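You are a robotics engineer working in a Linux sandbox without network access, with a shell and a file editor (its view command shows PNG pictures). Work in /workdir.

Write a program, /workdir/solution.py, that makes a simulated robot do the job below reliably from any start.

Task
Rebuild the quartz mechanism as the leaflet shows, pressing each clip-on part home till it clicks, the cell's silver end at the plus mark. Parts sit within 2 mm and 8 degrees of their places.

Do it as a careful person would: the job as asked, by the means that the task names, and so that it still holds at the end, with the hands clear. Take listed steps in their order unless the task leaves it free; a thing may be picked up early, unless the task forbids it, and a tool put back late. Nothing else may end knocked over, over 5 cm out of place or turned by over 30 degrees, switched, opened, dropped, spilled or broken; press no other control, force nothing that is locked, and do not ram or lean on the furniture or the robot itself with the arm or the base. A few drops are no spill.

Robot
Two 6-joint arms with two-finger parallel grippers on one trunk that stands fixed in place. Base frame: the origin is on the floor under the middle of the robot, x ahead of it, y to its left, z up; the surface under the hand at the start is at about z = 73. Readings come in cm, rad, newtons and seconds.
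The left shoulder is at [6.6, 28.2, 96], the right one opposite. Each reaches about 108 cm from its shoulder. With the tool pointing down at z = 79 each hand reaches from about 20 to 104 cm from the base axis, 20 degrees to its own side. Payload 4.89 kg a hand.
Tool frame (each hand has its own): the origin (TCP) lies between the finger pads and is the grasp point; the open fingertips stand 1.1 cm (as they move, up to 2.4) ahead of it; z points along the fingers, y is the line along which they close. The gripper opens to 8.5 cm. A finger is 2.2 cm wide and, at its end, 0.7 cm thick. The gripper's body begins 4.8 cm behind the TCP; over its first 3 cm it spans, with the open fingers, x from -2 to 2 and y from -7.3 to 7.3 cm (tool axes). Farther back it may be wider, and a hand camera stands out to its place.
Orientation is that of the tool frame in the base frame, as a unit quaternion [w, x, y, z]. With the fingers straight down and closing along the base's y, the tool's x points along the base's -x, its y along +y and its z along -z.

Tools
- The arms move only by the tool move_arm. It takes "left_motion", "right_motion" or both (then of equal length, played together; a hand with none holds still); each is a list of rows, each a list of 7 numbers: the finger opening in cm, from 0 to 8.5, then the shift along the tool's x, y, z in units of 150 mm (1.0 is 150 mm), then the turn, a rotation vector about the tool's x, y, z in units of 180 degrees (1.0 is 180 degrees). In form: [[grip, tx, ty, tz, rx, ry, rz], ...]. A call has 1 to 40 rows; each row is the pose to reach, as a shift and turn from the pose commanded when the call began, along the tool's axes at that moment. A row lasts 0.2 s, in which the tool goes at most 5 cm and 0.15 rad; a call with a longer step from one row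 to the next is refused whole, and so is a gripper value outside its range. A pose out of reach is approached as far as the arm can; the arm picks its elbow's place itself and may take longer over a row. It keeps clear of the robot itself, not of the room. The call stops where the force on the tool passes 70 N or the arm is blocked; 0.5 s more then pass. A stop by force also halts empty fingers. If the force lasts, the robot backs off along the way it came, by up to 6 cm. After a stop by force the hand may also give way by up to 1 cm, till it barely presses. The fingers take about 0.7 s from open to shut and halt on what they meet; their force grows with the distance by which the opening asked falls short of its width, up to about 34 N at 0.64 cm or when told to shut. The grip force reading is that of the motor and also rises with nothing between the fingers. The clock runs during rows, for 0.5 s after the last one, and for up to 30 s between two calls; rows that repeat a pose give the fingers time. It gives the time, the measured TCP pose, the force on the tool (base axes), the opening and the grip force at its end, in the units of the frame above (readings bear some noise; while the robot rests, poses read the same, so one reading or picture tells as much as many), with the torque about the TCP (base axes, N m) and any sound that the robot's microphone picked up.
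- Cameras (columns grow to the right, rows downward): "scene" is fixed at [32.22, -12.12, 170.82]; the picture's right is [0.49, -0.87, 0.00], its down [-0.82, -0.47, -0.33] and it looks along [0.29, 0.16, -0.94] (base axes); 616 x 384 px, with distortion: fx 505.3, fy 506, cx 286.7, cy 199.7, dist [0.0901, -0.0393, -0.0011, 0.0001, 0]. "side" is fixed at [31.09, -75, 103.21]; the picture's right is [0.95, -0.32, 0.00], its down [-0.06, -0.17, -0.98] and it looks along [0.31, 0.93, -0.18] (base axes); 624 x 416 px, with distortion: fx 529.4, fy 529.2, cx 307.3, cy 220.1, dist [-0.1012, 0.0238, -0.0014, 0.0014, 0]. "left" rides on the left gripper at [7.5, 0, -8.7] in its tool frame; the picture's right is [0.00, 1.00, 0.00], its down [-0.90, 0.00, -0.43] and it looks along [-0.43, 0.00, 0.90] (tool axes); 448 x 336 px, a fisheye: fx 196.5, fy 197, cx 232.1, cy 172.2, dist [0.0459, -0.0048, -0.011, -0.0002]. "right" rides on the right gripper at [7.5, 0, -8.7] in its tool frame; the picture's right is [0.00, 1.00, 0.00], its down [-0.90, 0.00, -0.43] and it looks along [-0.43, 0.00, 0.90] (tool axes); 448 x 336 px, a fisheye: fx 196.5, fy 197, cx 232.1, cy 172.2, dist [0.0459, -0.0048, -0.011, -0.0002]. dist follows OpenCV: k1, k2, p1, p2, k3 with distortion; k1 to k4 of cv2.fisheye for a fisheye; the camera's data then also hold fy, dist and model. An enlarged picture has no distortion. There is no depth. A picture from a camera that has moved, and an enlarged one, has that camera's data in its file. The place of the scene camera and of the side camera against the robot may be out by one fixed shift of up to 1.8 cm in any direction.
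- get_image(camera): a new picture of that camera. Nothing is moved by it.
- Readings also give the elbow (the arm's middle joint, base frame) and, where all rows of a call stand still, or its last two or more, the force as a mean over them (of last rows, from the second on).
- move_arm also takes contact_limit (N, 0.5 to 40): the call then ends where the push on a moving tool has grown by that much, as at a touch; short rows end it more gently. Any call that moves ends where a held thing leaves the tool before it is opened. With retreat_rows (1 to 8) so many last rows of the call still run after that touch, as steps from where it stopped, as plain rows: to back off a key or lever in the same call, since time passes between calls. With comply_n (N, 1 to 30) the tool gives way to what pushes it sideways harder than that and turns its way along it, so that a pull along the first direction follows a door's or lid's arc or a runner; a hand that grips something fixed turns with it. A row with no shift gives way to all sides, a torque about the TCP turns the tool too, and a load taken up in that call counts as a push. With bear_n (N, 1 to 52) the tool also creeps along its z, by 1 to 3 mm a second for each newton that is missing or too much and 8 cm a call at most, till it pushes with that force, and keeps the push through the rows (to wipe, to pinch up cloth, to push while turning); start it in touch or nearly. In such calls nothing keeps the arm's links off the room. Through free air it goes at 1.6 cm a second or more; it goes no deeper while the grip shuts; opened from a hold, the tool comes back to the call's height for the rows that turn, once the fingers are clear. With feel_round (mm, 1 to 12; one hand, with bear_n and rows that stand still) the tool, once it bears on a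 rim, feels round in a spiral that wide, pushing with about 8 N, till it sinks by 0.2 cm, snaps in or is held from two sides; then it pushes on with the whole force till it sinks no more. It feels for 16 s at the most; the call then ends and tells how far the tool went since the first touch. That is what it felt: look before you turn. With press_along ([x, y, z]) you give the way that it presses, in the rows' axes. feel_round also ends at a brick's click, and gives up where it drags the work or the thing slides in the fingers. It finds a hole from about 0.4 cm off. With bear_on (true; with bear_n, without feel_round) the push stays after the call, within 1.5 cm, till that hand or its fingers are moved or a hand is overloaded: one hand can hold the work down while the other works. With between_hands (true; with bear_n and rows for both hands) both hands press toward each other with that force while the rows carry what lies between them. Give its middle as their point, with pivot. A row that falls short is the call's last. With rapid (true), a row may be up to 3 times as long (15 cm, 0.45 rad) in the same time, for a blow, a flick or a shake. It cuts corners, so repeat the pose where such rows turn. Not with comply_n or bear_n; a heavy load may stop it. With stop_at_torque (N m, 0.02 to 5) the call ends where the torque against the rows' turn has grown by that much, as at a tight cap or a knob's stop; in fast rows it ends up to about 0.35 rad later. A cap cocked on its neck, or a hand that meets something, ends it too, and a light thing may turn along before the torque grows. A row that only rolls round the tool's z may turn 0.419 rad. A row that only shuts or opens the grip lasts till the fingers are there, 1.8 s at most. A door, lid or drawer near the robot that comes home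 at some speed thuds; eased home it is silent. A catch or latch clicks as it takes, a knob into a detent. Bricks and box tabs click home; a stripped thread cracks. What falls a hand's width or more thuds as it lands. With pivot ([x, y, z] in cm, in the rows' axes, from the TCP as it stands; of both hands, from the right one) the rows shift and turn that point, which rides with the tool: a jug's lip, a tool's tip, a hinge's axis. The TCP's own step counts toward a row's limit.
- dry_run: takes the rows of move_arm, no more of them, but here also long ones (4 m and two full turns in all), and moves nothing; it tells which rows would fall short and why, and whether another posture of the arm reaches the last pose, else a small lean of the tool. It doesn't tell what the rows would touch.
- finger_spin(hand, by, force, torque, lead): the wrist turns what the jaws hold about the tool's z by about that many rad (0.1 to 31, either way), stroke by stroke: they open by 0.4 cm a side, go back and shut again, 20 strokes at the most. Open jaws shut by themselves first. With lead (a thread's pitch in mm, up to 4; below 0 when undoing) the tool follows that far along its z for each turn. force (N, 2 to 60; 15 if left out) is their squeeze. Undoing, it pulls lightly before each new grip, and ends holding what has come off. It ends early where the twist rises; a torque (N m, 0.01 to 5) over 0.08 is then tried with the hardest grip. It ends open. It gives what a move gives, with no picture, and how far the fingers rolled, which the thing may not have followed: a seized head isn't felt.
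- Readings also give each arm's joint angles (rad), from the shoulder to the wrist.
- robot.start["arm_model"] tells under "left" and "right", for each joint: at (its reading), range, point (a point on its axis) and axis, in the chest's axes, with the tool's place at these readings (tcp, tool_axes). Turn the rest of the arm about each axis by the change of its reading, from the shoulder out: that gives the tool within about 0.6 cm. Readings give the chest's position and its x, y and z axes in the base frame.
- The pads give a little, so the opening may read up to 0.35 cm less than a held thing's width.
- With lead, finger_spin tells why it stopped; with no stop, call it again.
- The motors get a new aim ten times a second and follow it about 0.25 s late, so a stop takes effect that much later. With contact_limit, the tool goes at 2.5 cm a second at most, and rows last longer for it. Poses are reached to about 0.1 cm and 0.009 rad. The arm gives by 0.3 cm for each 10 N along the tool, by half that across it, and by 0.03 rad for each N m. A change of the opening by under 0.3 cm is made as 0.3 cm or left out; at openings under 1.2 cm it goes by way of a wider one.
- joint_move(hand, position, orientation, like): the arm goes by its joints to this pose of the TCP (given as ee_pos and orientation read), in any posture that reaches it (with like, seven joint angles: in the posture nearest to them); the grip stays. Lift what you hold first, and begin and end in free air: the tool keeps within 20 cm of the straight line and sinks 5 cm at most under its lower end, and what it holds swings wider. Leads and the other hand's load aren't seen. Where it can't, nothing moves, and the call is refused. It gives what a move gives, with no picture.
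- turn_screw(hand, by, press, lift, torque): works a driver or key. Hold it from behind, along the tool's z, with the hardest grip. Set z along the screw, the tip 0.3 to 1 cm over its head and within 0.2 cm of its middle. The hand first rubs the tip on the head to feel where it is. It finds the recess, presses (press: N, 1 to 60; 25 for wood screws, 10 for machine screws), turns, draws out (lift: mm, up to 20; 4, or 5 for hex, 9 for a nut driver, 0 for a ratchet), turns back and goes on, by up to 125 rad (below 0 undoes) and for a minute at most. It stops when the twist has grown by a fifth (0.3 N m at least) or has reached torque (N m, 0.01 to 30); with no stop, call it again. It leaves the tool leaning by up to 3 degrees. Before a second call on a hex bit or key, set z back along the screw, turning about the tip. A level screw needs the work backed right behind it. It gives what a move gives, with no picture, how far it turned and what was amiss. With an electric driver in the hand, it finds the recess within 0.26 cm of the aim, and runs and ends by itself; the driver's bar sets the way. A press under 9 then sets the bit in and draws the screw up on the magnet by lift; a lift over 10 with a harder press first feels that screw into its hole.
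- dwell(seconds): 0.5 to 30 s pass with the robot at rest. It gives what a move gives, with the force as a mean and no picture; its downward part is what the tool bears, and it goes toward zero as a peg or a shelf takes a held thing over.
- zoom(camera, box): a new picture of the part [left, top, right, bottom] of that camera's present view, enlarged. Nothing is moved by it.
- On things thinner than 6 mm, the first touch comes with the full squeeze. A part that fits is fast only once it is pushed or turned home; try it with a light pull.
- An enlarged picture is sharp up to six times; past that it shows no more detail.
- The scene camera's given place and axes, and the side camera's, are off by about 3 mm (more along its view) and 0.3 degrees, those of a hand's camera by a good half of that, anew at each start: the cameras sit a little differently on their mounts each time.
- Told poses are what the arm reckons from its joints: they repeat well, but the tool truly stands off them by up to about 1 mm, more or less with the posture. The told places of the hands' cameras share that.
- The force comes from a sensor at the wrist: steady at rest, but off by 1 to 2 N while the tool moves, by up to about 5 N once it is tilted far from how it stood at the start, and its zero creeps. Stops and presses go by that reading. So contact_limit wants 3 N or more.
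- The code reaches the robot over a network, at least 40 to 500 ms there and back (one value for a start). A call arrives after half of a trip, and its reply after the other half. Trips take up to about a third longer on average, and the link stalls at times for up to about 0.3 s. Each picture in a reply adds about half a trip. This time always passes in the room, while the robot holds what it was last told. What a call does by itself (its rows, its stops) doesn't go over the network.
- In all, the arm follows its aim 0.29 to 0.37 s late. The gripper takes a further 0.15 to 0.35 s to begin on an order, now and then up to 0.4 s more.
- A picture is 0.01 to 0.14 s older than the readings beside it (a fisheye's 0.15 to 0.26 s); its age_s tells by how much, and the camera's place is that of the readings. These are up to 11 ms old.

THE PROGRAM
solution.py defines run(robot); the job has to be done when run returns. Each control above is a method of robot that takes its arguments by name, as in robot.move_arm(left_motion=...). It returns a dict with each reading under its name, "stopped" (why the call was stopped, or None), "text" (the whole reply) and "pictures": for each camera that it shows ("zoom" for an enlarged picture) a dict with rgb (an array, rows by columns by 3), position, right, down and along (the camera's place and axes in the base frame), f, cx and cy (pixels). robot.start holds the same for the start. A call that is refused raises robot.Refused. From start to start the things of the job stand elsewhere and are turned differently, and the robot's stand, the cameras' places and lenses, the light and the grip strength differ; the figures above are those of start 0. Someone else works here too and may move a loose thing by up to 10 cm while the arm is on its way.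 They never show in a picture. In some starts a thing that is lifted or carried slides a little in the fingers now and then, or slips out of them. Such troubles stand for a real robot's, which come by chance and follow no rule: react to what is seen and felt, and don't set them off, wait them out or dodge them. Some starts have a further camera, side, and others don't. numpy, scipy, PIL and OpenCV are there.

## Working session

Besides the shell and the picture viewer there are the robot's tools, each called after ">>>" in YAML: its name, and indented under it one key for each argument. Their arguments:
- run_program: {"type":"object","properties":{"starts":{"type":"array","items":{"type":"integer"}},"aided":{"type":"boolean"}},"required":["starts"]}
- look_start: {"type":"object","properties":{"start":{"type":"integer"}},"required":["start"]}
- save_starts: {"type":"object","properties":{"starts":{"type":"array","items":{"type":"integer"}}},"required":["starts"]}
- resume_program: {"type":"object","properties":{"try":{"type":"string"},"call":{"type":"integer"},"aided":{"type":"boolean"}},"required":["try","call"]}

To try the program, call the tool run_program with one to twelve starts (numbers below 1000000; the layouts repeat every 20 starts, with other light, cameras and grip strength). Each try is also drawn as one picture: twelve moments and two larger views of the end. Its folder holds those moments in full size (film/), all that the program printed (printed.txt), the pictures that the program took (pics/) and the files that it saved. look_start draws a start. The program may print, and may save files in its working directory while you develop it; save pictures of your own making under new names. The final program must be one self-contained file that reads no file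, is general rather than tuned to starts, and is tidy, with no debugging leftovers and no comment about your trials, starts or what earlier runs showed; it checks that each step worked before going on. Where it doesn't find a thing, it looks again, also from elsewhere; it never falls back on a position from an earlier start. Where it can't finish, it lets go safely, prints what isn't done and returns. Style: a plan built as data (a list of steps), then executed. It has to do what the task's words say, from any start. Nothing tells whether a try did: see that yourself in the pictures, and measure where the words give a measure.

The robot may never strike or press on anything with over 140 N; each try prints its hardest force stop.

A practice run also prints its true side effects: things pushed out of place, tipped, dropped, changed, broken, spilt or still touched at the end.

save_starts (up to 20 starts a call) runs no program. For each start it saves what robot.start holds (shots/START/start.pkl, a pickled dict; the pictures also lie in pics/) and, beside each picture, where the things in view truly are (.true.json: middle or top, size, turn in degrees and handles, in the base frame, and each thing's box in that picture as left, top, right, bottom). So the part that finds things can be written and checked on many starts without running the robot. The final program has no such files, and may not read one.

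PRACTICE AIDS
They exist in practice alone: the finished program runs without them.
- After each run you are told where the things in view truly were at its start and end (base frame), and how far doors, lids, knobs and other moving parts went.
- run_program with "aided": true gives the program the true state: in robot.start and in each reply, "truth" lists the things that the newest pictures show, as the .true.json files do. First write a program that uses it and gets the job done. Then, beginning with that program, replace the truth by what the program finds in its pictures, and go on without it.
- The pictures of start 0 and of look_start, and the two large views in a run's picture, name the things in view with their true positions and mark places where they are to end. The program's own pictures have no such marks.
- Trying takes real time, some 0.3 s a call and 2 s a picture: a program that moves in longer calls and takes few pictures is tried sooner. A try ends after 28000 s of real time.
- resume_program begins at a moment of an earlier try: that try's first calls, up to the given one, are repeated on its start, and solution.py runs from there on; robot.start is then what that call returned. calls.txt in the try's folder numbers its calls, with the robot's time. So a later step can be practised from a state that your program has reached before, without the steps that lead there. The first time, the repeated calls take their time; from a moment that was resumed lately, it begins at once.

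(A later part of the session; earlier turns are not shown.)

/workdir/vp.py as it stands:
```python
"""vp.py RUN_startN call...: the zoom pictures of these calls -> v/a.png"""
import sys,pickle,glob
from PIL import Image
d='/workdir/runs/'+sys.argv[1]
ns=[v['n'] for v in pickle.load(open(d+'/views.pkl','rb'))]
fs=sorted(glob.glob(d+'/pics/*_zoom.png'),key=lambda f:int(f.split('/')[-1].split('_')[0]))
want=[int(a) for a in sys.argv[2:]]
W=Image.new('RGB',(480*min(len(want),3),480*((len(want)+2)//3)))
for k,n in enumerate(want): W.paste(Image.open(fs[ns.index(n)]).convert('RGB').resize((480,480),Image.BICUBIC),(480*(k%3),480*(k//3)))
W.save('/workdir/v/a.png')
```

```bash
cd /workdir; L=runs/058_start87/log.txt; awk '/^== take smoky cover/{n++} n>=1' $L | grep -E '^==|!!!!|GRASP|LOCATE|HOLE|HELD|LAY |con4.0.*stopped' | cut -c1-170 | sed -n '1,52p'
```

```text
== take smoky cover c315 t484 rss 324 real 571
   HOLE 0.37
   HOLE 0.08
== examine smoky cover c326 t502 
   HELD smoky cover [ 0.002  0.007 -2.804] change [-0.023  0.007 -0.111] tilt [-0.4  0. ] sup 0.84 pic 328
== line_up smoky cover c328 t507 
   HELD smoky cover [ 0.02  -0.01  -3.335] change [ 0.018 -0.017 -0.531] tilt [-0.1  0. ] sup 0.68 pic 330
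!!!! line_up (smoky cover): stopped in row 6 (right hand): the held thing left the tool; the commanded pose is now the measured one
== recover smoky cover c331 t513 
== take smoky cover c333 t516 rss 324 real 598
   LOCATE smoky cover pics [337, 339, 341] around [60.5  1.9 74.2] sup 0.78 share 0.56 at [60.21  4.4  73.82] tilt 4 TRUE None 15s
   GRASP smoky cover merit 3.32 w 5.88 op 6.78 usual True grounded False light False at [60.08  4.4  75.46] head 90 pitch -0 roll -4 lay 0.50 0s
== examine smoky cover c348 t558 
   HELD smoky cover [-0.073 -0.066 -2.719] change [-0.045 -0.066 -0.008] tilt [-0.3 -0. ] sup 0.51 pic 350
== line_up smoky cover c350 t561 
   HELD smoky cover [-0.066 -0.064 -2.724] change [ 0.007  0.002 -0.005] tilt [-0.5 -0. ] sup 0.63 pic 352
 c355 t567 r n6 g0.00 con4.0 -> [72.19, 2.9, 80.4] gap 6.01 F [1.4, 0.0, 0.7] stopped in row 3 (right hand): the force on the tool changed by as much as was asked
!!!! line_up (smoky cover): the way down is blocked for the smoky cover
== recover smoky cover c355 t567 
== take smoky cover c356 t569 rss 324 real 660
== examine smoky cover c356 t569 
   HELD smoky cover [-0.111 -0.076 -2.736] change [-0.038 -0.01  -0.017] tilt [ 0.3 -0. ] sup 0.59 pic 358
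== line_up smoky cover c358 t572 
   HELD smoky cover [-0.101 -0.068 -2.736] change [ 0.01   0.008 -0.   ] tilt [ 0. -0.] sup 0.66 pic 360
 c363 t578 r n6 g0.00 con4.0 -> [72.13, 2.92, 80.43] gap 6.01 F [1.6, -0.9, 0.1] stopped in row 3 (right hand): the force on the tool changed by as much as was asked
!!!! line_up (smoky cover): the way down is blocked for the smoky cover
== recover smoky cover c363 t578 
== take smoky cover c364 t580 rss 324 real 672
== examine smoky cover c364 t580 
   HELD smoky cover [-0.12  -0.078 -2.742] change [-0.009 -0.002 -0.006] tilt [ 1.4 -0. ] sup 0.62 pic 366
== line_up smoky cover c366 t583 
   HELD smoky cover [-0.114 -0.07  -2.74 ] change [0.007 0.008 0.002] tilt [ 1.5 -0. ] sup 0.67 pic 368
 c371 t590 r n6 g0.00 con4.0 -> [72.12, 2.84, 80.35] gap 5.96 F [1.2, -0.6, -0.1] stopped in row 3 (right hand): the force on the tool changed by as much as was asked
!!!! line_up (smoky cover): the way down is blocked for the smoky cover
== recover smoky cover c371 t590 
== take smoky cover c372 t591 rss 324 real 684
   LAY smoky cover cost 0.52  pitch -0 roll 0 tilt 1 drop 0.00
   LAY at [58.23  5.01 74.22] head 90
   LOCATE smoky cover pics [382, 384, 386] around [58.2  5.  74.2] sup 0.79 share 0.66 at [58.13  4.91 74.04] tilt 0 TRUE None 13s
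   GRASP smoky cover merit 3.39 w 5.88 op 6.78 usual True grounded False light False at [58.13  4.91 75.67] head -90 pitch 0 roll 0 lay 0.50 0s
!!!! take (smoky cover): the fingers missed the smoky cover
== recover smoky cover c392 t638 
== take smoky cover c394 t642 rss 324 real 726
   LOCATE smoky cover pics [398, 400, 402] around [58.1  4.9 73.6] sup 0.1 share 0.32 at [58.21  3.81 77.73] tilt 0 TRUE None 13s
   LOCATE smoky cover pics [404, 406, 408] around [53.7 -1.4 74.2] sup 0.74 share 0.97 at [53.4  -2.14 74.05] tilt 0 TRUE None 13s
   GRASP smoky cover merit 3.39 w 5.88 op 6.78 usual True grounded False light False at [53.4  -2.13 75.67] head -89 pitch -0 roll 0 lay 0.50 0s
== examine smoky cover c415 t703 
   HELD smoky cover [ 0.027  0.01  -2.717] change [0.022 0.01  0.003] tilt [ 0.3 -0. ] sup 0.86 pic 417
== line_up smoky cover c417 t706 
   HELD smoky cover [ 0.031  0.012 -2.718] change [ 0.005  0.002 -0.002] tilt [ 0.4 -0. ] sup 0.81 pic 419
 c422 t712 r n6 g0.00 con4.0 -> [72.18, 2.76, 80.6] gap 5.88 F [1.3, -0.3, 0.4] stopped in row 3 (right hand): the force on the tool changed by as much as was asked
!!!! line_up (smoky cover): the way down is blocked for the smoky cover
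```

```bash
cd /workdir && python3 vp.py 058_start87 337 339 341 350 417 419; grep -E "HOLE" runs/05[5-8]*/log.txt | awk '{print $3}' | paste - - | awk '{a=($1>$2)?$1:$2; b=($1>$2)?$2:$1; print a, b}' | sort -n | head -12 | tr '\n' ';'
```

```text
0.13 0.05;0.17 0.05;0.21 0.03;0.21 0.05;0.22 0.03;0.23 0.04;0.24 0.04;0.24 0.04;0.24 0.04;0.25 0.03;0.25 0.04;0.25 0.04;
```

View /workdir/v/a.png

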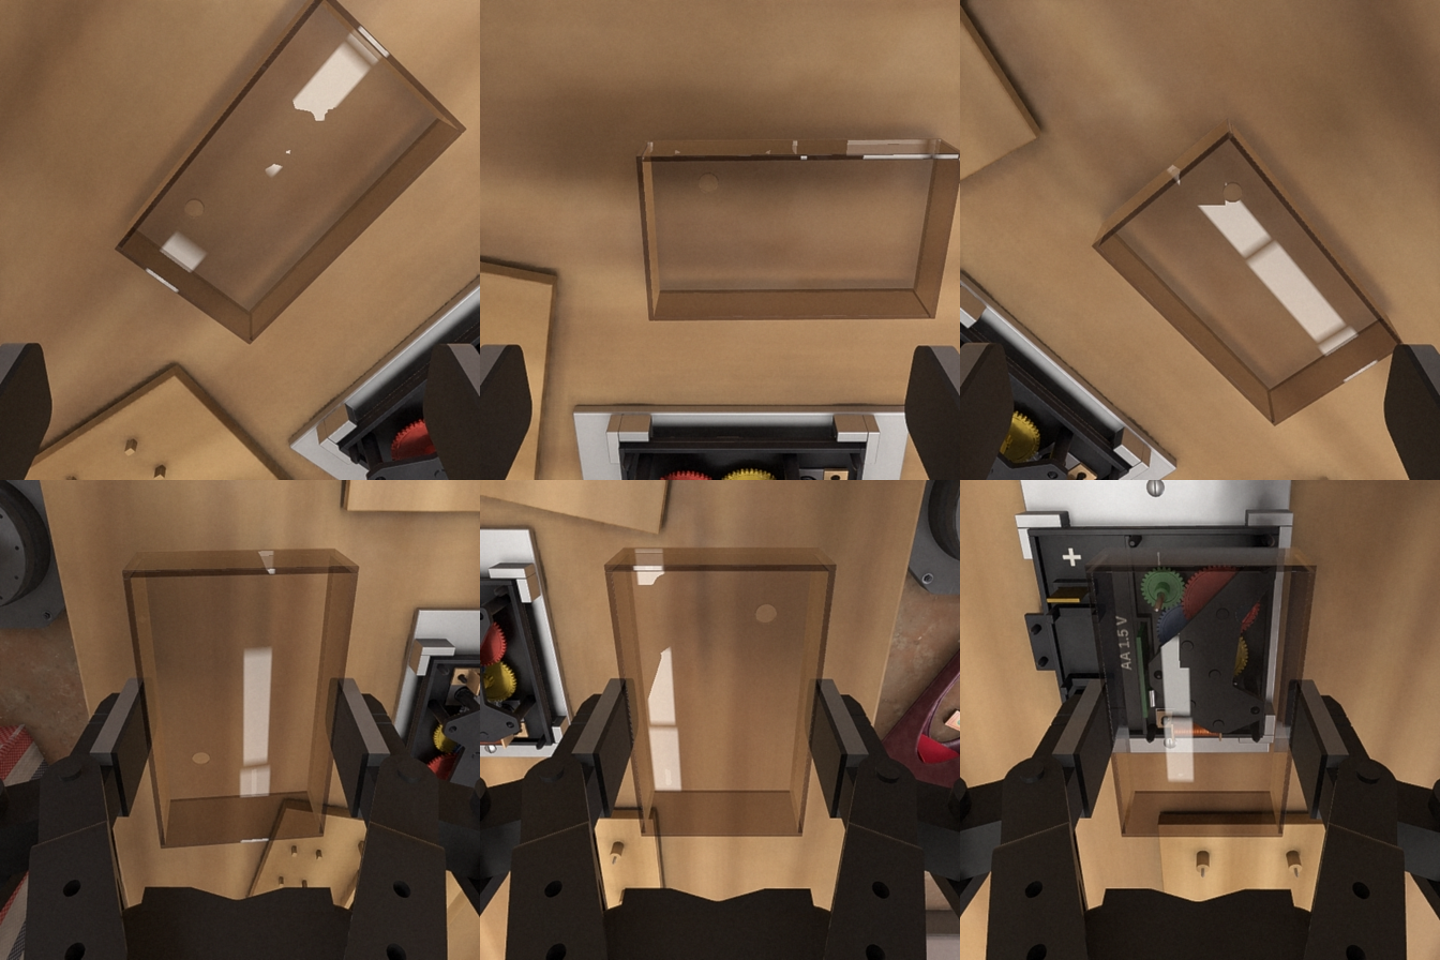

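```bash
cd /workdir; wc -l src/*.py; cat src/g_seeing.py
```

```text
   223 src/a_geometry.py
   229 src/b_models.py
   172 src/c_fitting.py
   184 src/d_hand.py
    58 src/e_parts.py
   166 src/f_finding.py
   356 src/g_seeing.py
   245 src/h_grasping.py
    15 src/head.py
   556 src/i_work.py
    45 src/k_plan.py
  2249 total
# ---------------------------------------------------------------- where everything is

SEEN, SURE = 0.4, 0.55


def hole_contrast(view, cover):
    """How much the place of the cover's hole differs, all round, from the plastic beside it."""
    rings = np.array([[ring_edge(*COVER_HOLE, r, 2.05, r * np.pi / 8)[:, :3] for r in radii]
                      for radii in ((0.08, 0.14, 0.2), (0.39, 0.45, 0.51))])
    contrasts = []
    for shift in product((-0.08, 0, 0.08), (-0.08, 0, 0.08), [0]):
        inner, outer = (np.log(view.sample(pixels).mean(axis=0) + 4)
                        for pixels in view.project(carry(cover, rings + shift)))
        contrasts.append(np.percentile(norm(inner - outer, axis=1), 30))
    return max(contrasts)


class Changes:
    """What differs between two views from the same place."""

    def __init__(self, before, after):
        pixels = np.dstack(np.meshgrid(*map(np.arange, after.size)))
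        old = np.log(before.sample(before.project(after.on_level(pixels, np.array([0, 0, TABLE + 1])))).clip(0) + 12)
        new = np.log(after.smooth + 12)
        new -= cv2.medianBlur(cv2.resize(new - old, (16, 16), interpolation=cv2.INTER_AREA), 5).mean(axis=(0, 1))
        beyond = np.maximum(new - cv2.dilate(old, np.ones((3, 3))), cv2.erode(old, np.ones((3, 3))) - new)
        self.view, self.image = after, np.clip((norm(beyond.clip(0), axis=2) - 0.05) / 0.15, 0, 1)
        glare = np.minimum(np.exp(old) - 12, after.smooth).min(axis=2) > 225
        self.image[glare | (pixels[..., 1] > after.finger_row)] = 0

    def forget(self, points):
        """Makes less of the change where these points are seen."""
        hull = cv2.convexHull(np.round(self.view.project(points)).astype(np.int32))
        region = cv2.dilate(cv2.fillConvexPoly(np.zeros_like(self.image), hull, 1), np.ones((7, 7)))
        self.image *= 1 - 0.8 * region

    def share(self, points):
        """The share of these points that are seen changed."""
        column, row = np.round(self.view.project(points).clip(0, self.view.size - 1)).astype(int).T
        return cv2.dilate(self.image, np.ones((3, 3)))[row, column].mean()

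    def places(self, size, near):
        """The places where most has changed over a stretch of this size; nearness to a point counts too."""
        view, found = self.view, []
        scale = view.f / (view.eye[2] - TABLE)
        plan = view.on_level(np.dstack(np.meshgrid(*map(np.arange, view.size))), np.array([0, 0, TABLE + 1.2]))
        score = cv2.GaussianBlur(self.image, (0, 0), 0.6 * size * scale) / (1 + (norm(plan - near, axis=2) / 20) ** 2)
        while len(found) < 4 and score.max() > 0.02:
            found.append(plan[np.unravel_index(score.argmax(), score.shape)])
            score[norm(plan - found[-1], axis=2) < 1.5 * size + 1] = 0
        return found


def red_end(view, cell):
    """How much redder the cell is at its minus end than at its plus end."""
    ends = np.array([lattice((x - 0.3, x + 0.3), (0, 0), (0.72, 0.72), step=0.1) for x in (-1.9, 1.9)])
    minus, plus = np.log(view.sample(view.project(carry(cell, ends))).mean(axis=1).clip(0) + 4) @ (1, -1, 0)
    return minus - plus


TELLTALES = {"smoky cover": hole_contrast, "red cell": red_end}


def at_rest(name, T):
    """The pose, tipped onto the side of the part's hull that lies under its middle."""
    points = cloud_of(name, T)
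    middle, sides = points.mean(axis=0), ConvexHull(points).equations
    under = sides[np.argmax(sides[:, 2] / (sides[:, :3] @ middle + sides[:, 3]))]
    return plumbed(T, -under[:3], middle)


def locate(name, views, around, changes, hints):
    """The pose of a part that may lie any way up, about a place in plan or at one of the hinted poses."""
    shape, (middle, size) = ALL_ROUND[name], ball_of(name)
    rough, fine = ([view.shrunk(min(pixels * norm(view.eye - around) / view.f / size, 1)) for view in views]
                   for pixels in (24, 60))

    def refine(T, pictures):
        return fit(shape, T, pictures, [0.5] * 3 + [0.3] * 3, reaches=(4, 3, 3, 2, 2, 1.5), frame=T @ twist(middle))

    def evidence(found, pictures):
        T, points = found.pose, cloud_of(name, found.pose)
        seen = sum(len(apart(view.outline(shape, T, spacing=2), carry(inv(T), view.eye), size / 12))
                   for view in pictures)
        hinted = any(norm(untwist(inv(hint) @ T)) < 0.7 for hint in hints)
        likely = (0.5 + changes.share(points)) * (1 + 0.1 * (T[2, 2] > 0.95) + 0.4 * hinted)
        return max(found.support - 0.35, 0.01) * seen * likely * (points[:, 2].min() > TABLE - 0.5)

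    span, starts = np.arange(-1, 1, size / (16 + 8 * size)) * (1 + size / 2), []
    for low in (TABLE, TABLE + 2.3):
        places = np.array(list(product(around[0] + span, around[1] + span, np.arange(low, low + 2.3, size / 12))))
        count = 8000 if PARTS[name].teeth is None else 1200
        starts += [start.pose for start in search_all_round(shape, middle, size, rough, places, count)[:40]]
    starts += [T for T in hints if norm(carry(T, middle)[:2] - around[:2]) < 1 + size]
    likely = sorted((refine(T, rough) for T in starts), key=lambda found: -evidence(found, rough))
    flips = [about(middle, np.pi * axis) for axis in np.vstack([np.zeros(3), np.eye(3)])]
    free = [refine(refine(found.pose @ flip, rough).pose, fine) for found in likely[:8] for flip in flips]
    resting = [fit(shape, at_rest(name, T), fine, [0.5] * 3 + [0, 0, 0.3], frame=twist(carry(T, middle)))
               for T, support in free if support > best_of(free).support - 0.35]
    T, support = max(free + [Fit(T, support + 0.05) for T, support in resting], key=lambda found: evidence(found, fine))
    if PARTS[name].teeth:
        toothed = [SHAPES[name][0], *shape[2:]]
        starts = [P for Q in (T, at_rest(name, T)) for P in phases(name, Q)]
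        T, support = best_of([Fit(T, support)] + [fit(toothed, P, fine, [0.2] * 3 + [0.1] * 3) for P in starts])
    if name in ("hanger plate", "smoky cover") and T[2, 2] < 0:
        T = T @ flips[2]
    if name in TELLTALES:
        T = max((T, T @ flips[3]), key=lambda P: sum(TELLTALES[name](view, P) for view in views))
    return Fit(T, support)


class Scene:
    """The poses of the things, and the ways to measure them in pictures."""

    def __init__(self):
        self.where, self.placed, self.in_vain = {}, [], []
        self.board_of = {name: board for board, names in BOARDS.items() for name in names}

    def seat(self, name):
        return self.where["housing"] @ PARTS[name].seat

    def middle(self, name):
        return carry(self.where[name], (0, 0, 0.6))

    def on_bench(self, point):
        """Whether a point lies well within the bench's top."""
        place = carry(inv(self.where["housing"]), point)[:2]
        return ((place > BENCH.min(axis=0) + 8) & (place < BENCH.max(axis=0) - 8)).all()

    def built(self):
        """What stands in the housing and may hide something."""
        return [(SHAPES[name], self.seat(name)) for name in self.placed if name != "smoky cover"]

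    def obstacles(self, *left_out):
        """Points on all that stands on the bench."""
        return np.vstack([cloud(SHAPES[name], T) for name, T in self.where.items()
                          if name not in (*left_out, "leaflet")])

    def surroundings(self, name, shift=(0, 0, 0)):
        """Points on the table and on all other things: close together near a part, sparser farther off."""
        middle, size = ball_of(name)
        x, y, _ = carry(self.where[name], middle) + shift
        found = []
        for step, reach in ((0.12, size + 2.5), (0.8, 25)):
            table = lattice((x - reach, x + reach), (y - reach, y + reach), (TABLE, TABLE), step=step)
            points = np.vstack([table, *(surface(SHAPES[other], T, 0.8 if other == "leaflet" else step)
                                         for other, T in self.where.items() if other != name)])
            points = points[norm(points[:, :2] - (x, y), axis=1) < reach]
            found.append(points[np.unique(np.round(1.5 * points / step), axis=0, return_index=True)[1]])
        return np.vstack(found)

    def leaflet(self):
        return cloud(SHAPES["leaflet"], self.where["leaflet"], 0.8)

    def set_board(self, board, T):
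        self.where[board] = T
        for name, home in self.board_of.items():
            if home == board:
                self.where[name] = T @ pose(*BOARDS[board][name])

    def read_plan(self, plan):
        """Finds all that is still to be fitted. Gives the names of what it does not find."""
        for name in ("housing", "leaflet"):
            if name not in self.where:
                found = plan.find(MARKS[name])[0]
                if found.support < 0.35:
                    return [name]
                height = TABLE + FLOOR_HEIGHT * (name == "housing")
                self.where[name] = pose(*found.pose[:2, 3], height, yaw_of(found.pose))
        plan.keep_to(BENCH, self.where["housing"])
        plan.erase([JIG[0].outline, oblong(-1.5, 1.5, 4, 7.9 if "hanger plate" in self.placed else 5.9)],
                   self.where["housing"])
        plan.erase([oblong(-25, 25, 0, 40)], self.where["leaflet"])
        missing = []
        for board in BOARDS:
            names = [name for name, home in self.board_of.items() if home == board]
            mark = board_mark(board, names)
            if mark.patches:
                found = plan.find(mark)[0]
                if found.support > 0.3:
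                    self.set_board(board, found.pose)
                elif board not in self.where:
                    missing.append(board)
                    continue
            slots = [SLOTS[name][0].outline + BOARDS[board][name][:2] for name in names if name in SLOTS]
            plan.erase([outline for _, outline in mark.patches] + slots, self.where[board])
        for name in dict.fromkeys([*LOOSE, *PARTS]):
            if name not in self.placed and name not in self.board_of:
                found = self.likeliest(name, plan)
                if found.support < 0.12:
                    missing.append(name)
                    self.where.pop(name, None)
                else:
                    self.where[name] = found.pose
                    if name == "smoky cover":
                        self.where[name] = min(self.rests(name), key=lambda T: T[2, 3])
                    plan.erase([outline for _, outline in MARKS[name].patches], found.pose)
        return missing

    def likeliest(self, name, plan):
        """Where a loose part matches best by tint and by outline; places tried in vain count less."""
        found = [Fit(None, 0.0)]
        for T, score in plan.find(MARKS[name], 4) if name in MARKS else []:
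            if score > 0.2:
                score *= plan.likeness(SHAPES[name], T) * 0.7 ** self.times_in_vain(name, T[:2, 3])
                found.append(Fit(T, score))
        return best_of(found)

    def doubt(self, name):
        """A part was not found where it was thought to be."""
        at = self.where[name][:2, 3]
        if name in MARKS and self.times_in_vain(name, at):
            self.board_of.pop(name, None)
        self.in_vain.append((name, at))

    def times_in_vain(self, name, at):
        return sum(other == name and norm(place - at) < 1.5 for other, place in self.in_vain)

    def rests(self, name):
        """The ways in which a part may lie about where it was last seen."""
        T = self.where[name]
        if name in self.board_of or T[2, 3] > TABLE and self.inside("housing", T, 0, JIG[1]):
            return [T]
        T, edge, heights = pose(*T[:2, 3], TABLE, yaw_of(T)), 2.8 if name == "red cell" else 1.2, {0.0}
        for other in (*BOARDS, "smoky cover"):
            if other in self.where and other not in (name, *self.placed) and self.inside(other, T, edge):
                feet = [self.where[other]] if other in BOARDS else self.rests(other)
                heights |= {foot[2, 3] - TABLE + SHAPES[other][0].z1 for foot in feet}
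                heights -= {0.0} if self.inside(other, T, -edge) else set()
        for board, places in BOARDS.items():
            if name in places and norm(carry(self.where[board], places[name])[:2] - T[:2, 3]) < 1.5:
                heights.add(places[name][2])
        rests = [pose(z=height) @ T for height in heights]
        if name == "red cell" and len(heights) > 1:
            rests += [T @ twist((0, 0, 0.55), (0, lean, 0)) for lean in (-0.22, 0.22)]
        return rests

    def settled(self, name, T, views):
        """The pose, moved along the line of sight onto the top that the part all but touches."""
        lowest = min(cloud_of(name, T), key=lambda point: point[2])
        blocks = [("housing", JIG[0]), ("housing", JIG[1]), *((board, SHAPES[board][0]) for board in BOARDS)]
        tops = [self.where[other][2, 3] + block.z1 for other, block in blocks
                if self.inside(other, twist(lowest), 0.3, block)]
        gap = min(lowest[2] - np.array([TABLE, *tops]), key=abs)
        sight = np.mean([view.eye for view in views], axis=0) - lowest
        return twist(-gap * sight / sight[2]) @ T if abs(gap) < 0.4 else T

    def way_off_cover(self, name):
        """The way that leads a part straight off the loose cover's wall, if it hangs on that; else zero."""
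        cover, T = "smoky cover", self.where[name]
        loose = set(self.where) & set(PARTS) - {*self.placed, *self.board_of}
        if (name != cover and {name, cover} <= loose and T[2, 3] > TABLE + 1.3 and T[2, 2] > 0.99
                and self.inside(cover, T, radius_of(name)) and not self.inside(cover, T, -0.5)):
            place = carry(inv(self.where[cover]), T[:3, 3])[:2]
            across = np.argmax(np.abs(place) - SHAPES[cover][0].outline.max(axis=0))
            return np.sign(place[across]) * self.where[cover][:3, across]
        return np.zeros(3)

    def inside(self, other, T, margin, block=None):
        half = (block or SHAPES[other][0]).outline.max(axis=0)
        return (np.abs(carry(inv(self.where[other]), T[:3, 3])[:2]) < half + margin).all()

    def same_place(self, name, T, other):
        """Whether a part lies as it did, but for a turn that leaves it much the same."""
        middle = ball_of(name)[0]
        return norm(carry(T, middle) - carry(other, middle)) < 0.4 and abs(T[:3, 2] @ other[:3, 2]) > 0.95

    def lies_in_seat(self, name):
        """Whether a part lies in its seat, or so over it that it only has to be pressed."""
        part = PARTS[name]
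        offsets = np.array([untwist(inv(self.seat(name)) @ self.where[name] @ spin) for spin in spins(name)])
        return (np.abs(offsets) < (0.2, 0.2, 0.2 + part.clips * part.entry, 0.2, 0.2, 0.2)).all(axis=1).any()

    def measure_board(self, board, view):
        """Measures a board anew. Gives how far it is from where it was thought to be."""
        shape, before = SHAPES[board], self.where[board]
        found = fit(shape, search(shape, [before], view, 0.6)[0].pose, [view], [0.3, 0.3, 0.03, 0, 0, 0.02])
        shift = pose(*found.pose[:2, 3], before[2, 3], yaw_of(found.pose)) @ inv(before)
        if found.support < SEEN:
            return np.eye(4)
        self.set_board(board, shift @ before)
        return shift

    def measure(self, name, view):
        """Measures a part where it waits. Tells whether it is there."""
        shape, before = SHAPES[name], self.where[name]
        if name in SLOTS:
            found = self.measure_in_slot(name, view)
        else:
            play = [0.3, 0.3, 0.06, 0.002, 0.03 if name == "red cell" else 0.002, 0.1]
            for radius, widest in ((1.0, 8), (2.5, 20)):
                turns = [0] if PARTS[name].teeth is not None else np.radians(range(-widest, widest + 1, 4))
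                starts = [P @ pose(yaw=turn) for T in self.rests(name) for P in phases(name, T) for turn in turns]
                found = best_of(fit(shape, start.pose, [view], play)
                                for start in search(shape, starts, view, radius)[:3])
                if found.support > SURE:
                    break
        if found.support < (SEEN if name in self.board_of else SURE):
            return False
        T = found.pose
        if name == "smoky cover":
            T = max((T, T @ pose(yaw=np.pi)), key=lambda P: hole_contrast(view, P))
        if name in self.board_of:
            board, turn = self.board_of[name], wrap(yaw_of(T) - yaw_of(before)) * (radius_of(name) > 1.8)
            self.set_board(board, pose(*T[:2, 3], 0, turn) @ pose(*-before[:2, 3]) @ self.where[board])
        self.where[name] = T
        return True

    def measure_in_slot(self, name, view):
        """A thin part leans in its slot. Gives the pose in which it would stand upright there."""
        plate, axis = SHAPES[name][0], np.array([1, 0, 0] if name == "circuit card" else [0, 1, 0])
        starts = [self.where[name] @ pose(yaw=turn) for turn in np.radians([-4, 0, 4])]
        shapes = [[*SLOTS[name], Turned(plate, about((0, 0, 0.33), axis * lean))] for lean in (-0.09, 0, 0.09)]
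        return best_of(fit(shape, search(shape, starts, view, 0.9)[0].pose, [view], [0.3, 0.3, 0.04, 0, 0, 0.05])
                       for shape in shapes)

    def measure_held(self, name, hand, held, view):
        """Fits a part in the hand's frame; it may have slid since it was last seen there."""
        shape, pads = SHAPES[name], hand.at @ pose(z=0.2 - tip_depth(hand.gap))
        starts, roll, spin, enough = [hand.at @ held], 0.003, 0.05 if PARTS[name].teeth else 0.01, 0.85
        if PARTS[name].teeth is not None:
            starts = [search(shape, phases(name, starts[0]), view, 0.25)[0].pose]
        elif "contact" in name:
            starts = [starts[0] @ about((0, 0, 1.55), (0, turn, 0)) for turn in (-0.08, -0.04, 0, 0.04, 0.08)]
            shape, roll, enough = CONTACT_FOOT, 0.03, SEEN
        near = best_of(fit(shape, T, [view], [0.1, 0.05, 0.03, roll, 0.02, spin], frame=pads) for T in starts)
        if near.support > enough:
            return Fit(inv(hand.at) @ near.pose, near.support)
        swivels = name == "bridge plate"
        slides = product((0, -0.25, -0.5), (-12, -6, 0, 6, 12), (-8, -4, 0, 4, 8) if swivels else [0])
        starts = [P for down, pitch, turn in slides for P in phases(
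            name, pads @ twist((0, 0, down), np.radians([0, pitch, turn])) @ inv(pads) @ near.pose)]
        play = [0.3, 0.05, 0.3, 0.03 if swivels else roll, 0.15, 0.1 if swivels else spin]
        slid = best_of(fit(shape, start.pose, [view], play, prior=near.pose, frame=pads)
                       for start in search(shape, starts, view, 0.6)[:2])
        found = slid if slid.support > near.support + 0.15 else near
        return Fit(inv(hand.at) @ found.pose, found.support)

    def measure_housing(self, views, shades=()):
        """Measures the housing on its jig, looking farther if it is not where it was."""
        before, shades = self.where["housing"], [*self.built(), *shades]
        for radius, turns in ((0.35, [0]), (1.2, range(-8, 9, 2))):
            start = search(HOUSING, [before @ pose(yaw=np.radians(turn)) for turn in turns], views[0], radius, shades)
            found = fit(HOUSING, start[0].pose, views, [0.1, 0.1, 0.05, 0.002, 0.002, 0.01], shades,
                        reaches=(8, 6, 4, 3, 2, 2))
            if found.support > SEEN:
                self.where["housing"] = pose(*found.pose[:2, 3], TABLE + FLOOR_HEIGHT, yaw_of(found.pose))
                return pose(*found.pose[:3, 3], yaw_of(found.pose))
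        raise Trouble("the housing is not to be seen")

    def is_seated(self, name, view):
        shape, seat = SHAPES[name], self.seat(name)
        shades = [*self.built(), (HOUSING, self.where["housing"])]
        start = search(shape, phases(name, seat), view, 0.15, shades)[0].pose
        found = fit(shape, start, [view], [0.1, 0.1, 0.05, 0.01, 0.01, 0.05], shades)
        return found.support > SEEN - 0.1 and norm(found.pose[:3, 3] - seat[:3, 3]) < 0.3
```

```bash
cd /workdir; cat src/h_grasping.py
```

```text
# ---------------------------------------------------------------- grasps for a part that lies anyhow

Pinch = namedtuple("Pinch", "frame width patch")
# pose: the hand's. held: the part's pose in it. way: where the hand comes from. usual: the part can
# be fitted from this grip. grounded: the pads slide on what it lies on. light: they close to its width
# and no farther, since a thin plate jumps out of their corners under a hard squeeze.
Grasp = namedtuple("Grasp", "merit pose held width opening way usual grounded light", defaults=(True, False, False))
Laying = namedtuple("Laying", "cost pose propped")
# Shut fingers go down to this pose or till they touch, bear there with this force and move by the shift.
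Push = namedtuple("Push", "merit pose shift force")

# The way in which each slot plate's raised face looks.
FACES = {"circuit card": (0, -1, 0), "silver contact": (1, 0, 0), "gold contact": (-1, 0, 0)}
# The parts that are propped up to be gripped anew, and what in them points up then: slot plates lean
# on the edge of their board, flat plates lie on their blocks.
PROPPED = {**{name: [unit(UP + lean * np.array(face)) for lean in (-0.2, 0.07)] for name, face in FACES.items()},
           "bridge plate": [UP], "hanger plate": [UP]}
THIN = [*SLOTS, "hanger plate"]
CORNER_PITCH, CORNER_FORCE = 0.35, 8.0  # a flat plate is pinched by the corners of the pads, pressed on the table
LEANS = np.array([twist(turn=(0, pitch, 0)) @ twist(turn=(roll, 0, 0))
                  for pitch in np.radians(range(-66, 43, 6)) for roll in np.radians(range(-42, 43, 6))])


def pinch(axis, *spans, T=np.eye(4)):
    """A block of a part, to be pinched across one of its axes; the patch is where the pads can touch it."""
    middle, k = np.mean(spans, axis=1), "xyz".index(axis)
    patch = lattice(*spans[:k], (middle[k],) * 2, *spans[k + 1:], step=0.06)
    turn = {"x": (0, 0, np.pi / 2), "y": (0, 0, 0), "z": (np.pi / 2, 0, 0)}[axis]
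    return Pinch(T @ twist(middle, turn), np.ptp(spans[k]), carry(T, patch))


def across(r, z0, z1):
    return pinch("y", (0, 0), (-r, r), (z0, z1))


def gear_pinches(name):
    r, hub = radius_of(name), SHAPES[name][1]
    return [across(0.28, hub.z0, hub.z1), across(r, 0, 0.135), pinch("z", (-r, r), (-0.2, 0.2), (0, 0.135))]


CONTACT_PINCHES = [pinch("x", (-0.064, 0.064), (-0.6, 0.6), (0.18, 1.8)),
                   pinch("y", (-0.064, 0.064), (-0.6, 0.6), (0.5, 1.4))]

# The first pinch of each part is that of its usual grip.
PINCHES = {
    **{name: gear_pinches(name) for name in PARTS if "gear" in name},
    "stator plate": [pinch(axis, x, y, (0, 0.145)) for axis, x, y in (
        ("x", (-0.48, 0.48), (0, 1.9)), ("x", (-0.48, 1.94), (-1.9, -0.2)), ("y", (0.5, 1.9), (-1.906, -0.148)),
        ("y", (-0.45, 0.45), (-1.906, 1.94)), ("z", (-0.45, 0.45), (-1.9, 1.9)))],
    "rotor": [across(0.28, 0.5, 1.85), across(0.453, 0, 0.184), pinch("z", (-0.15, 0.15), (-0.15, 0.15), (0, 1.85))],
    "copper coil": [pinch("x", (-0.5, 0.5), (-1.1, 1.1), (0.5, 1.0)),
                    pinch("y", (-0.45, 0.45), (-1.917, 1.917), (0, 0.148)),
                    pinch("z", (-0.3, 0.3), (-1.1, 1.1), (0, 1.248))],
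    "circuit card": [pinch("y", (0.8, 1.9), (-0.083, 0.083), (0.2, 1.9)),
                     pinch("y", (-1.9, 0), (-0.083, 0.083), (0.2, 1.9)),
                     pinch("x", (-1.9, 1.9), (-0.083, 0.083), (0.5, 1.3))],
    "bridge plate": [pinch("x", (-3.2, 4.4), (-1.6, -0.8), (0, 0.266)),
                     pinch("y", (-0.6, 0.2), (-1.0, 2.35), (0, 0.266)),
                     pinch("y", (-0.7, 0.5), (-0.68, 0.68), (0, 0.266), T=pose(3.1, -1.3, 0, -0.68))],
    "silver contact": CONTACT_PINCHES,
    "gold contact": CONTACT_PINCHES,
    "smoky cover": [pinch("y", (-4.5, 4.5), (-2.94, 2.94), (0.9, 2.05))],
    "hanger plate": [pinch("x", (-1.5, 1.5), (-0.4, 1.4), (0, 0.135)), pinch("y", (-0.7, 0.7), (-0.5, 2.5), (0, 0.135)),
                     pinch("z", (-1.5, 1.5), (-0.5, 2.0), (0, 0.135))],
    "setting wheel": [across(0.75, 0, 1.03), pinch("z", (-0.3, 0.3), (-0.3, 0.3), (0, 1.13))],
    "red cell": [pinch("y", (-2.2, 2.2), (-0.72, 0.72), (0.72, 0.72))],
}


def spins(name):
    """The turns that leave a part as it is."""
    if name == "red cell":
        return [about((0, 0, 0.72), (turn, 0, 0)) for turn in np.radians(range(0, 360, 10))]
    step = 15 if PARTS[name].teeth is not None else 180 if name == "copper coil" else 360
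    return [pose(yaw=turn) for turn in np.radians(range(0, 360, step))]


def usual_grips(name):
    """Places for the fingertips, in the part's frame, from which it can be fitted."""
    part = PARTS[name]
    if part.teeth is not None:
        return [part.grip, pose(z=max(SHAPES[name][-1].z1 - 0.6 - part.grip[2, 3], 0)) @ part.grip]
    return [part.grip, part.grip @ pose(yaw=np.pi)] if name in ("red cell", "smoky cover") else [part.grip]


def lowest_tips(points, fingertips, width, opening):
    """How far along their axis the fingertips stand when the hand first comes near one of the points."""
    x, y, z = carry(inv(fingertips), points).T
    y, levels = np.abs(y), []
    for back, front, near, far, low, _ in hand_blocks(width, opening):
        under = (x > back - 0.06) & (x < front + 0.06) & (y > near + 0.04) & (y < far + 0.08)
        levels.append(np.max(z[under], initial=-9) - low)
    return max(levels) - tip_depth(width)


def usual_ways(name):
    """Ways to come at a part so that it can be fitted: (fingertips in its frame, pinch)."""
    leans = {"stator plate": (0, 10)}.get(name, (0, 10, -10))
    return [(grip @ twist(turn=(0, lean, 0)), PINCHES[name][0])
            for grip, lean in product(usual_grips(name), np.radians(leans))]


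def other_ways(name):
    ways = []
    for block, side, lean in product(PINCHES[name], (0, np.pi), np.radians(range(0, 360, 12))):
        T = block.frame @ pose(yaw=side) @ twist(turn=(0, lean, 0))
        x = carry(inv(T), block.patch)[:, 0]
        ways += [(T @ pose(aside), block) for aside in np.arange(x.min() - 0.8, x.max() + 0.9, 0.32)]
    return ways


def grasps(name, T, others, hand, usual):
    """The grasps for a part at this pose among the points of other things."""
    own = surface(ALL_ROUND[name], T, 0.12)
    points, tall = np.vstack([own, others]), others[others[:, 2] > own[:, 2].min() + 0.45]
    for spin, (grip, block) in product(spins(name), usual_ways(name) if usual else other_ways(name)):
        fingertips = T @ spin @ grip
        if fingertips[2, 2] < 0.66 or fingertips[2, 0] < -0.6 or not hand.reaches(hand_at(fingertips, 0)):
            continue
        x, _, z = carry(inv(grip), block.patch).T
        x, z = x[np.abs(x) < PAD_HALF - 0.03], z[np.abs(x) < PAD_HALF - 0.03]
        for more in (0.9, 0.5) if len(x) else ():
            opening, steep = min(block.width + more, 8.5), abs(fingertips[2, 0])
            lowest = lowest_tips(points, fingertips, block.width, opening)
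            wanted = [0] if usual else z.max() - np.array([0.45, 0.8, 1.3])
            for level in set(np.maximum(wanted, lowest + 0.08)):
                grounded = level < lowest + 0.1 and z.max() - level < 0.3
                level, light = lowest if grounded else level, grounded and name in THIN
                bite, gripped = z.max() - level, np.column_stack([x, z])[z > level]
                if light and (more > 0.5 or steep < 0.5
                              or lowest_tips(tall, fingertips, block.width, opening) > lowest - 0.25):
                    continue
                if bite > (0.04 if steep > CORNER_PITCH else 0.42 if name in SLOTS else 0.22):
                    merit = (2 * min(bite, 0.6) + 0.5 * min(norm(np.ptp(gripped, axis=0)), 1) + 0.6 * more
                             + (min(steep, 0.64) if light else fingertips[2, 2]) + 0.5 * min(level - lowest, 0.3))
                    grip_at = hand_at(grip @ pose(z=level), block.width)
                    yield Grasp(merit, T @ spin @ grip_at, inv(grip_at), block.width, opening, fingertips[:3, 2],
                                usual, grounded, light)


def erecting_grasps(name, T, others, hand):
    """A slot plate that leans steeply stands up on its foot between the pads."""
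    part, standing = PARTS[name], plumbed(T, T[:3, 2], T[:3, 3])
    fingertips = standing @ pose(z=-part.grip[2, 3]) @ part.grip
    top = carry(inv(fingertips) @ T, (0, 0, 1.82))
    if name in SLOTS and T[2, 2] > 0.7 and abs(top[0] - carry(inv(fingertips), T[:3, 3])[0]) < 0.25:
        for opening in 2 * abs(top[1]) + np.array([1.0, 0.6]):
            level = max(lowest_tips(others, fingertips, part.width, opening) + 0.1,
                        min(part.grip[2, 3] - 0.03, top[2] - 0.3))
            P = hand_at(fingertips @ pose(z=level), part.width)
            if top[2] - level > 0.25 and hand.reaches(P):
                yield Grasp(3 + opening - level, P, inv(P) @ standing, part.width, opening, UP)


def laying(name, held, width):
    """The lean and height over its rest at which a hand leaves a part best."""
    corners = np.vstack([list(product((back, front), (-far, far), (low, high)))
                         for back, front, _, far, low, high in hand_blocks(width, width + 1.2)])
    ups = LEANS[:, 2, :3]
    hand_low = (corners @ ups.T).min(axis=0) - 0.1
    part_low = (cloud_of(name, held) @ ups.T).min(axis=0)
    stances = [(up, 4, 0.0, True) for up in PROPPED.get(name, [])]
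    if name in SLOTS:
        stances += [(unit(up * (1, 1, 0)), 0.3, 0.7, False) for up in PROPPED[name]]
    else:
        stances.append((UP, 1, 0.5, False))
    found = []
    for up, weight, extra, propped in stances:
        tilt = np.arccos((ups @ held[:3, :3] @ up).clip(-1, 1))
        costs = extra + weight * tilt + (0.5 + propped) * (part_low - hand_low).clip(0) + 0.15 * (1 - ups[:, 2])
        best = costs.argmin()
        found.append(Laying(costs[best], pose(z=-min(hand_low[best], part_low[best])) @ LEANS[best], propped))
    return min(found, key=lambda way: way.cost)


def choose_grasp(name, T, others, leaflet, hand, failed):
    """A grasp from which a part can be fitted, or else the one from which it can best be laid upright."""
    def merit(grasp):
        again = sum(np.exp(-norm(untwist(inv(old.pose) @ grasp.pose)) ** 2) for old in failed)
        if grasp.usual:
            return grasp.merit - 0.6 * again
        cost, _, propped = laying(name, grasp.held, grasp.width)
        return grasp.merit - 0.6 * again - 2 * cost + 0.6 * propped

    for found in (chain(grasps(name, T, others, hand, True), erecting_grasps(name, T, others, hand)),
                  grasps(name, T, others, hand, False)):
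        for grasp in sorted(found, key=merit, reverse=True):
            if clearance(leaflet, grasp.pose, 0, grasp.opening) > 0.5:
                return grasp
    return None


def pushes(name, T, others, hand):
    """Ways for shut fingers to slide a part; those into the open come first.

    They press on a plate that lies flat, and push anything else by its edge.
    """
    own, found = cloud_of(name, T), []
    middle, low, high = own.mean(axis=0), own[:, 2].min(), own[:, 2].max()
    others = others[others[:, 2] > low + 0.12]
    walls = KDTree(np.vstack([others[:, :2], (0, 0)]))
    for angle in np.radians(range(0, 360, 15)):
        frame = pose(*middle[:2], low, angle)
        x, y, _ = carry(inv(frame), own).T
        starts = [(tips(ahead, 0, high - low - 0.1, heading), 4.5) for ahead in (0, 0.5, 0.9)
                  for heading in (90, -90, 0, 180) if name in THIN and high - low < 0.75]
        ends = [(0.72, tips(0, 0, 0, heading)) for heading in (90, -90)]
        ends += [(1.1, tips(0, 0, 0.2, heading, pitch)) for heading, pitch in ((0, 10), (180, -10))]
        starts += [(pose(x[np.abs(y - aside) < 1.82 - half].min() - half - 0.2, aside) @ end, 0)
                   for half, end in ends for aside in (0, -0.5, 0.5)]
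        starts = [(frame @ hand_at(start, 0), force) for start, force in starts]
        for far in (0.9, 1.8, 3.0, 4.5):
            shifts = np.outer(np.linspace(0, far, 2 + int(far / 0.5)), frame[:3, 0])
            gaps = [walls.query((own + shift)[::3, :2])[0] for shift in shifts]
            if min(gap.min() for gap in gaps[1:]) < min(gaps[0].min(), 0.15) - 0.03:
                break
            for P, force in starts:
                if hand.reaches(P) and min(clearance(others, twist(shift) @ P, 0, 0) for shift in shifts) > 0.08:
                    merit = min(gaps[-1].min(), 1.5) + np.minimum(gaps[-1], 2.5).mean() - 0.1 * far
                    found.append(Push(merit, pose(z=-0.3) @ P, shifts[-1] + 0.2 * frame[:3, 0], force))
                    break
    return sorted(found, key=lambda push: -push.merit)


def nudges(name, T, others, hand, lot):
    """Strokes of a corner of the shut fingers that stir a part which is hemmed in. They are drawn by lot."""
    own, found = surface(ALL_ROUND[name], T, 0.12), []
    others = others[others[:, 2] > own[:, 2].min() - 0.3]
    for _ in range(2500):
        touched, (heading, angle) = lot.choice(own), lot.uniform(0, 360, 2)
        pitch, way = lot.choice((-40, -25, 25)), pose(yaw=np.radians(angle))[:3, 0]
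        through = tips(*touched, heading, pitch) @ pose(-np.sign(pitch) * PAD_HALF)
        start, stroke, moved = hand_at(twist(-way) @ through, 0), 0.0, 0.0
        if not hand.reaches(start) or clearance(own, start, 0, 0) < 0.12:
            continue
        while stroke < 3 and moved < 1.2 and clearance(others, twist(stroke * way) @ start, 0, 0) > 0.08:
            moved += 0.2 * (moved > 0 or clearance(own, twist(stroke * way) @ start, 0, 0) <= 0)
            stroke += 0.2
        if moved > 0.3:
            walls = KDTree(np.vstack([others[others[:, 2] > own[:, 2].mean(), :2], (0, 0)]))
            gaps = [walls.query((own + far * way)[::3, :2])[0] for far in np.arange(0, moved, 0.2)]
            blocked = 0.2 * sum(gap.min() < min(gaps[0].min(), 0.1) - 0.03 for gap in gaps)
            merit = moved - blocked + np.minimum(gaps[-1], 1).mean()
            found.append(Push(merit, start, (stroke - 0.2 - max(blocked - 0.4, 0)) * way, 0))
    return sorted(found, key=lambda push: -push.merit)
```

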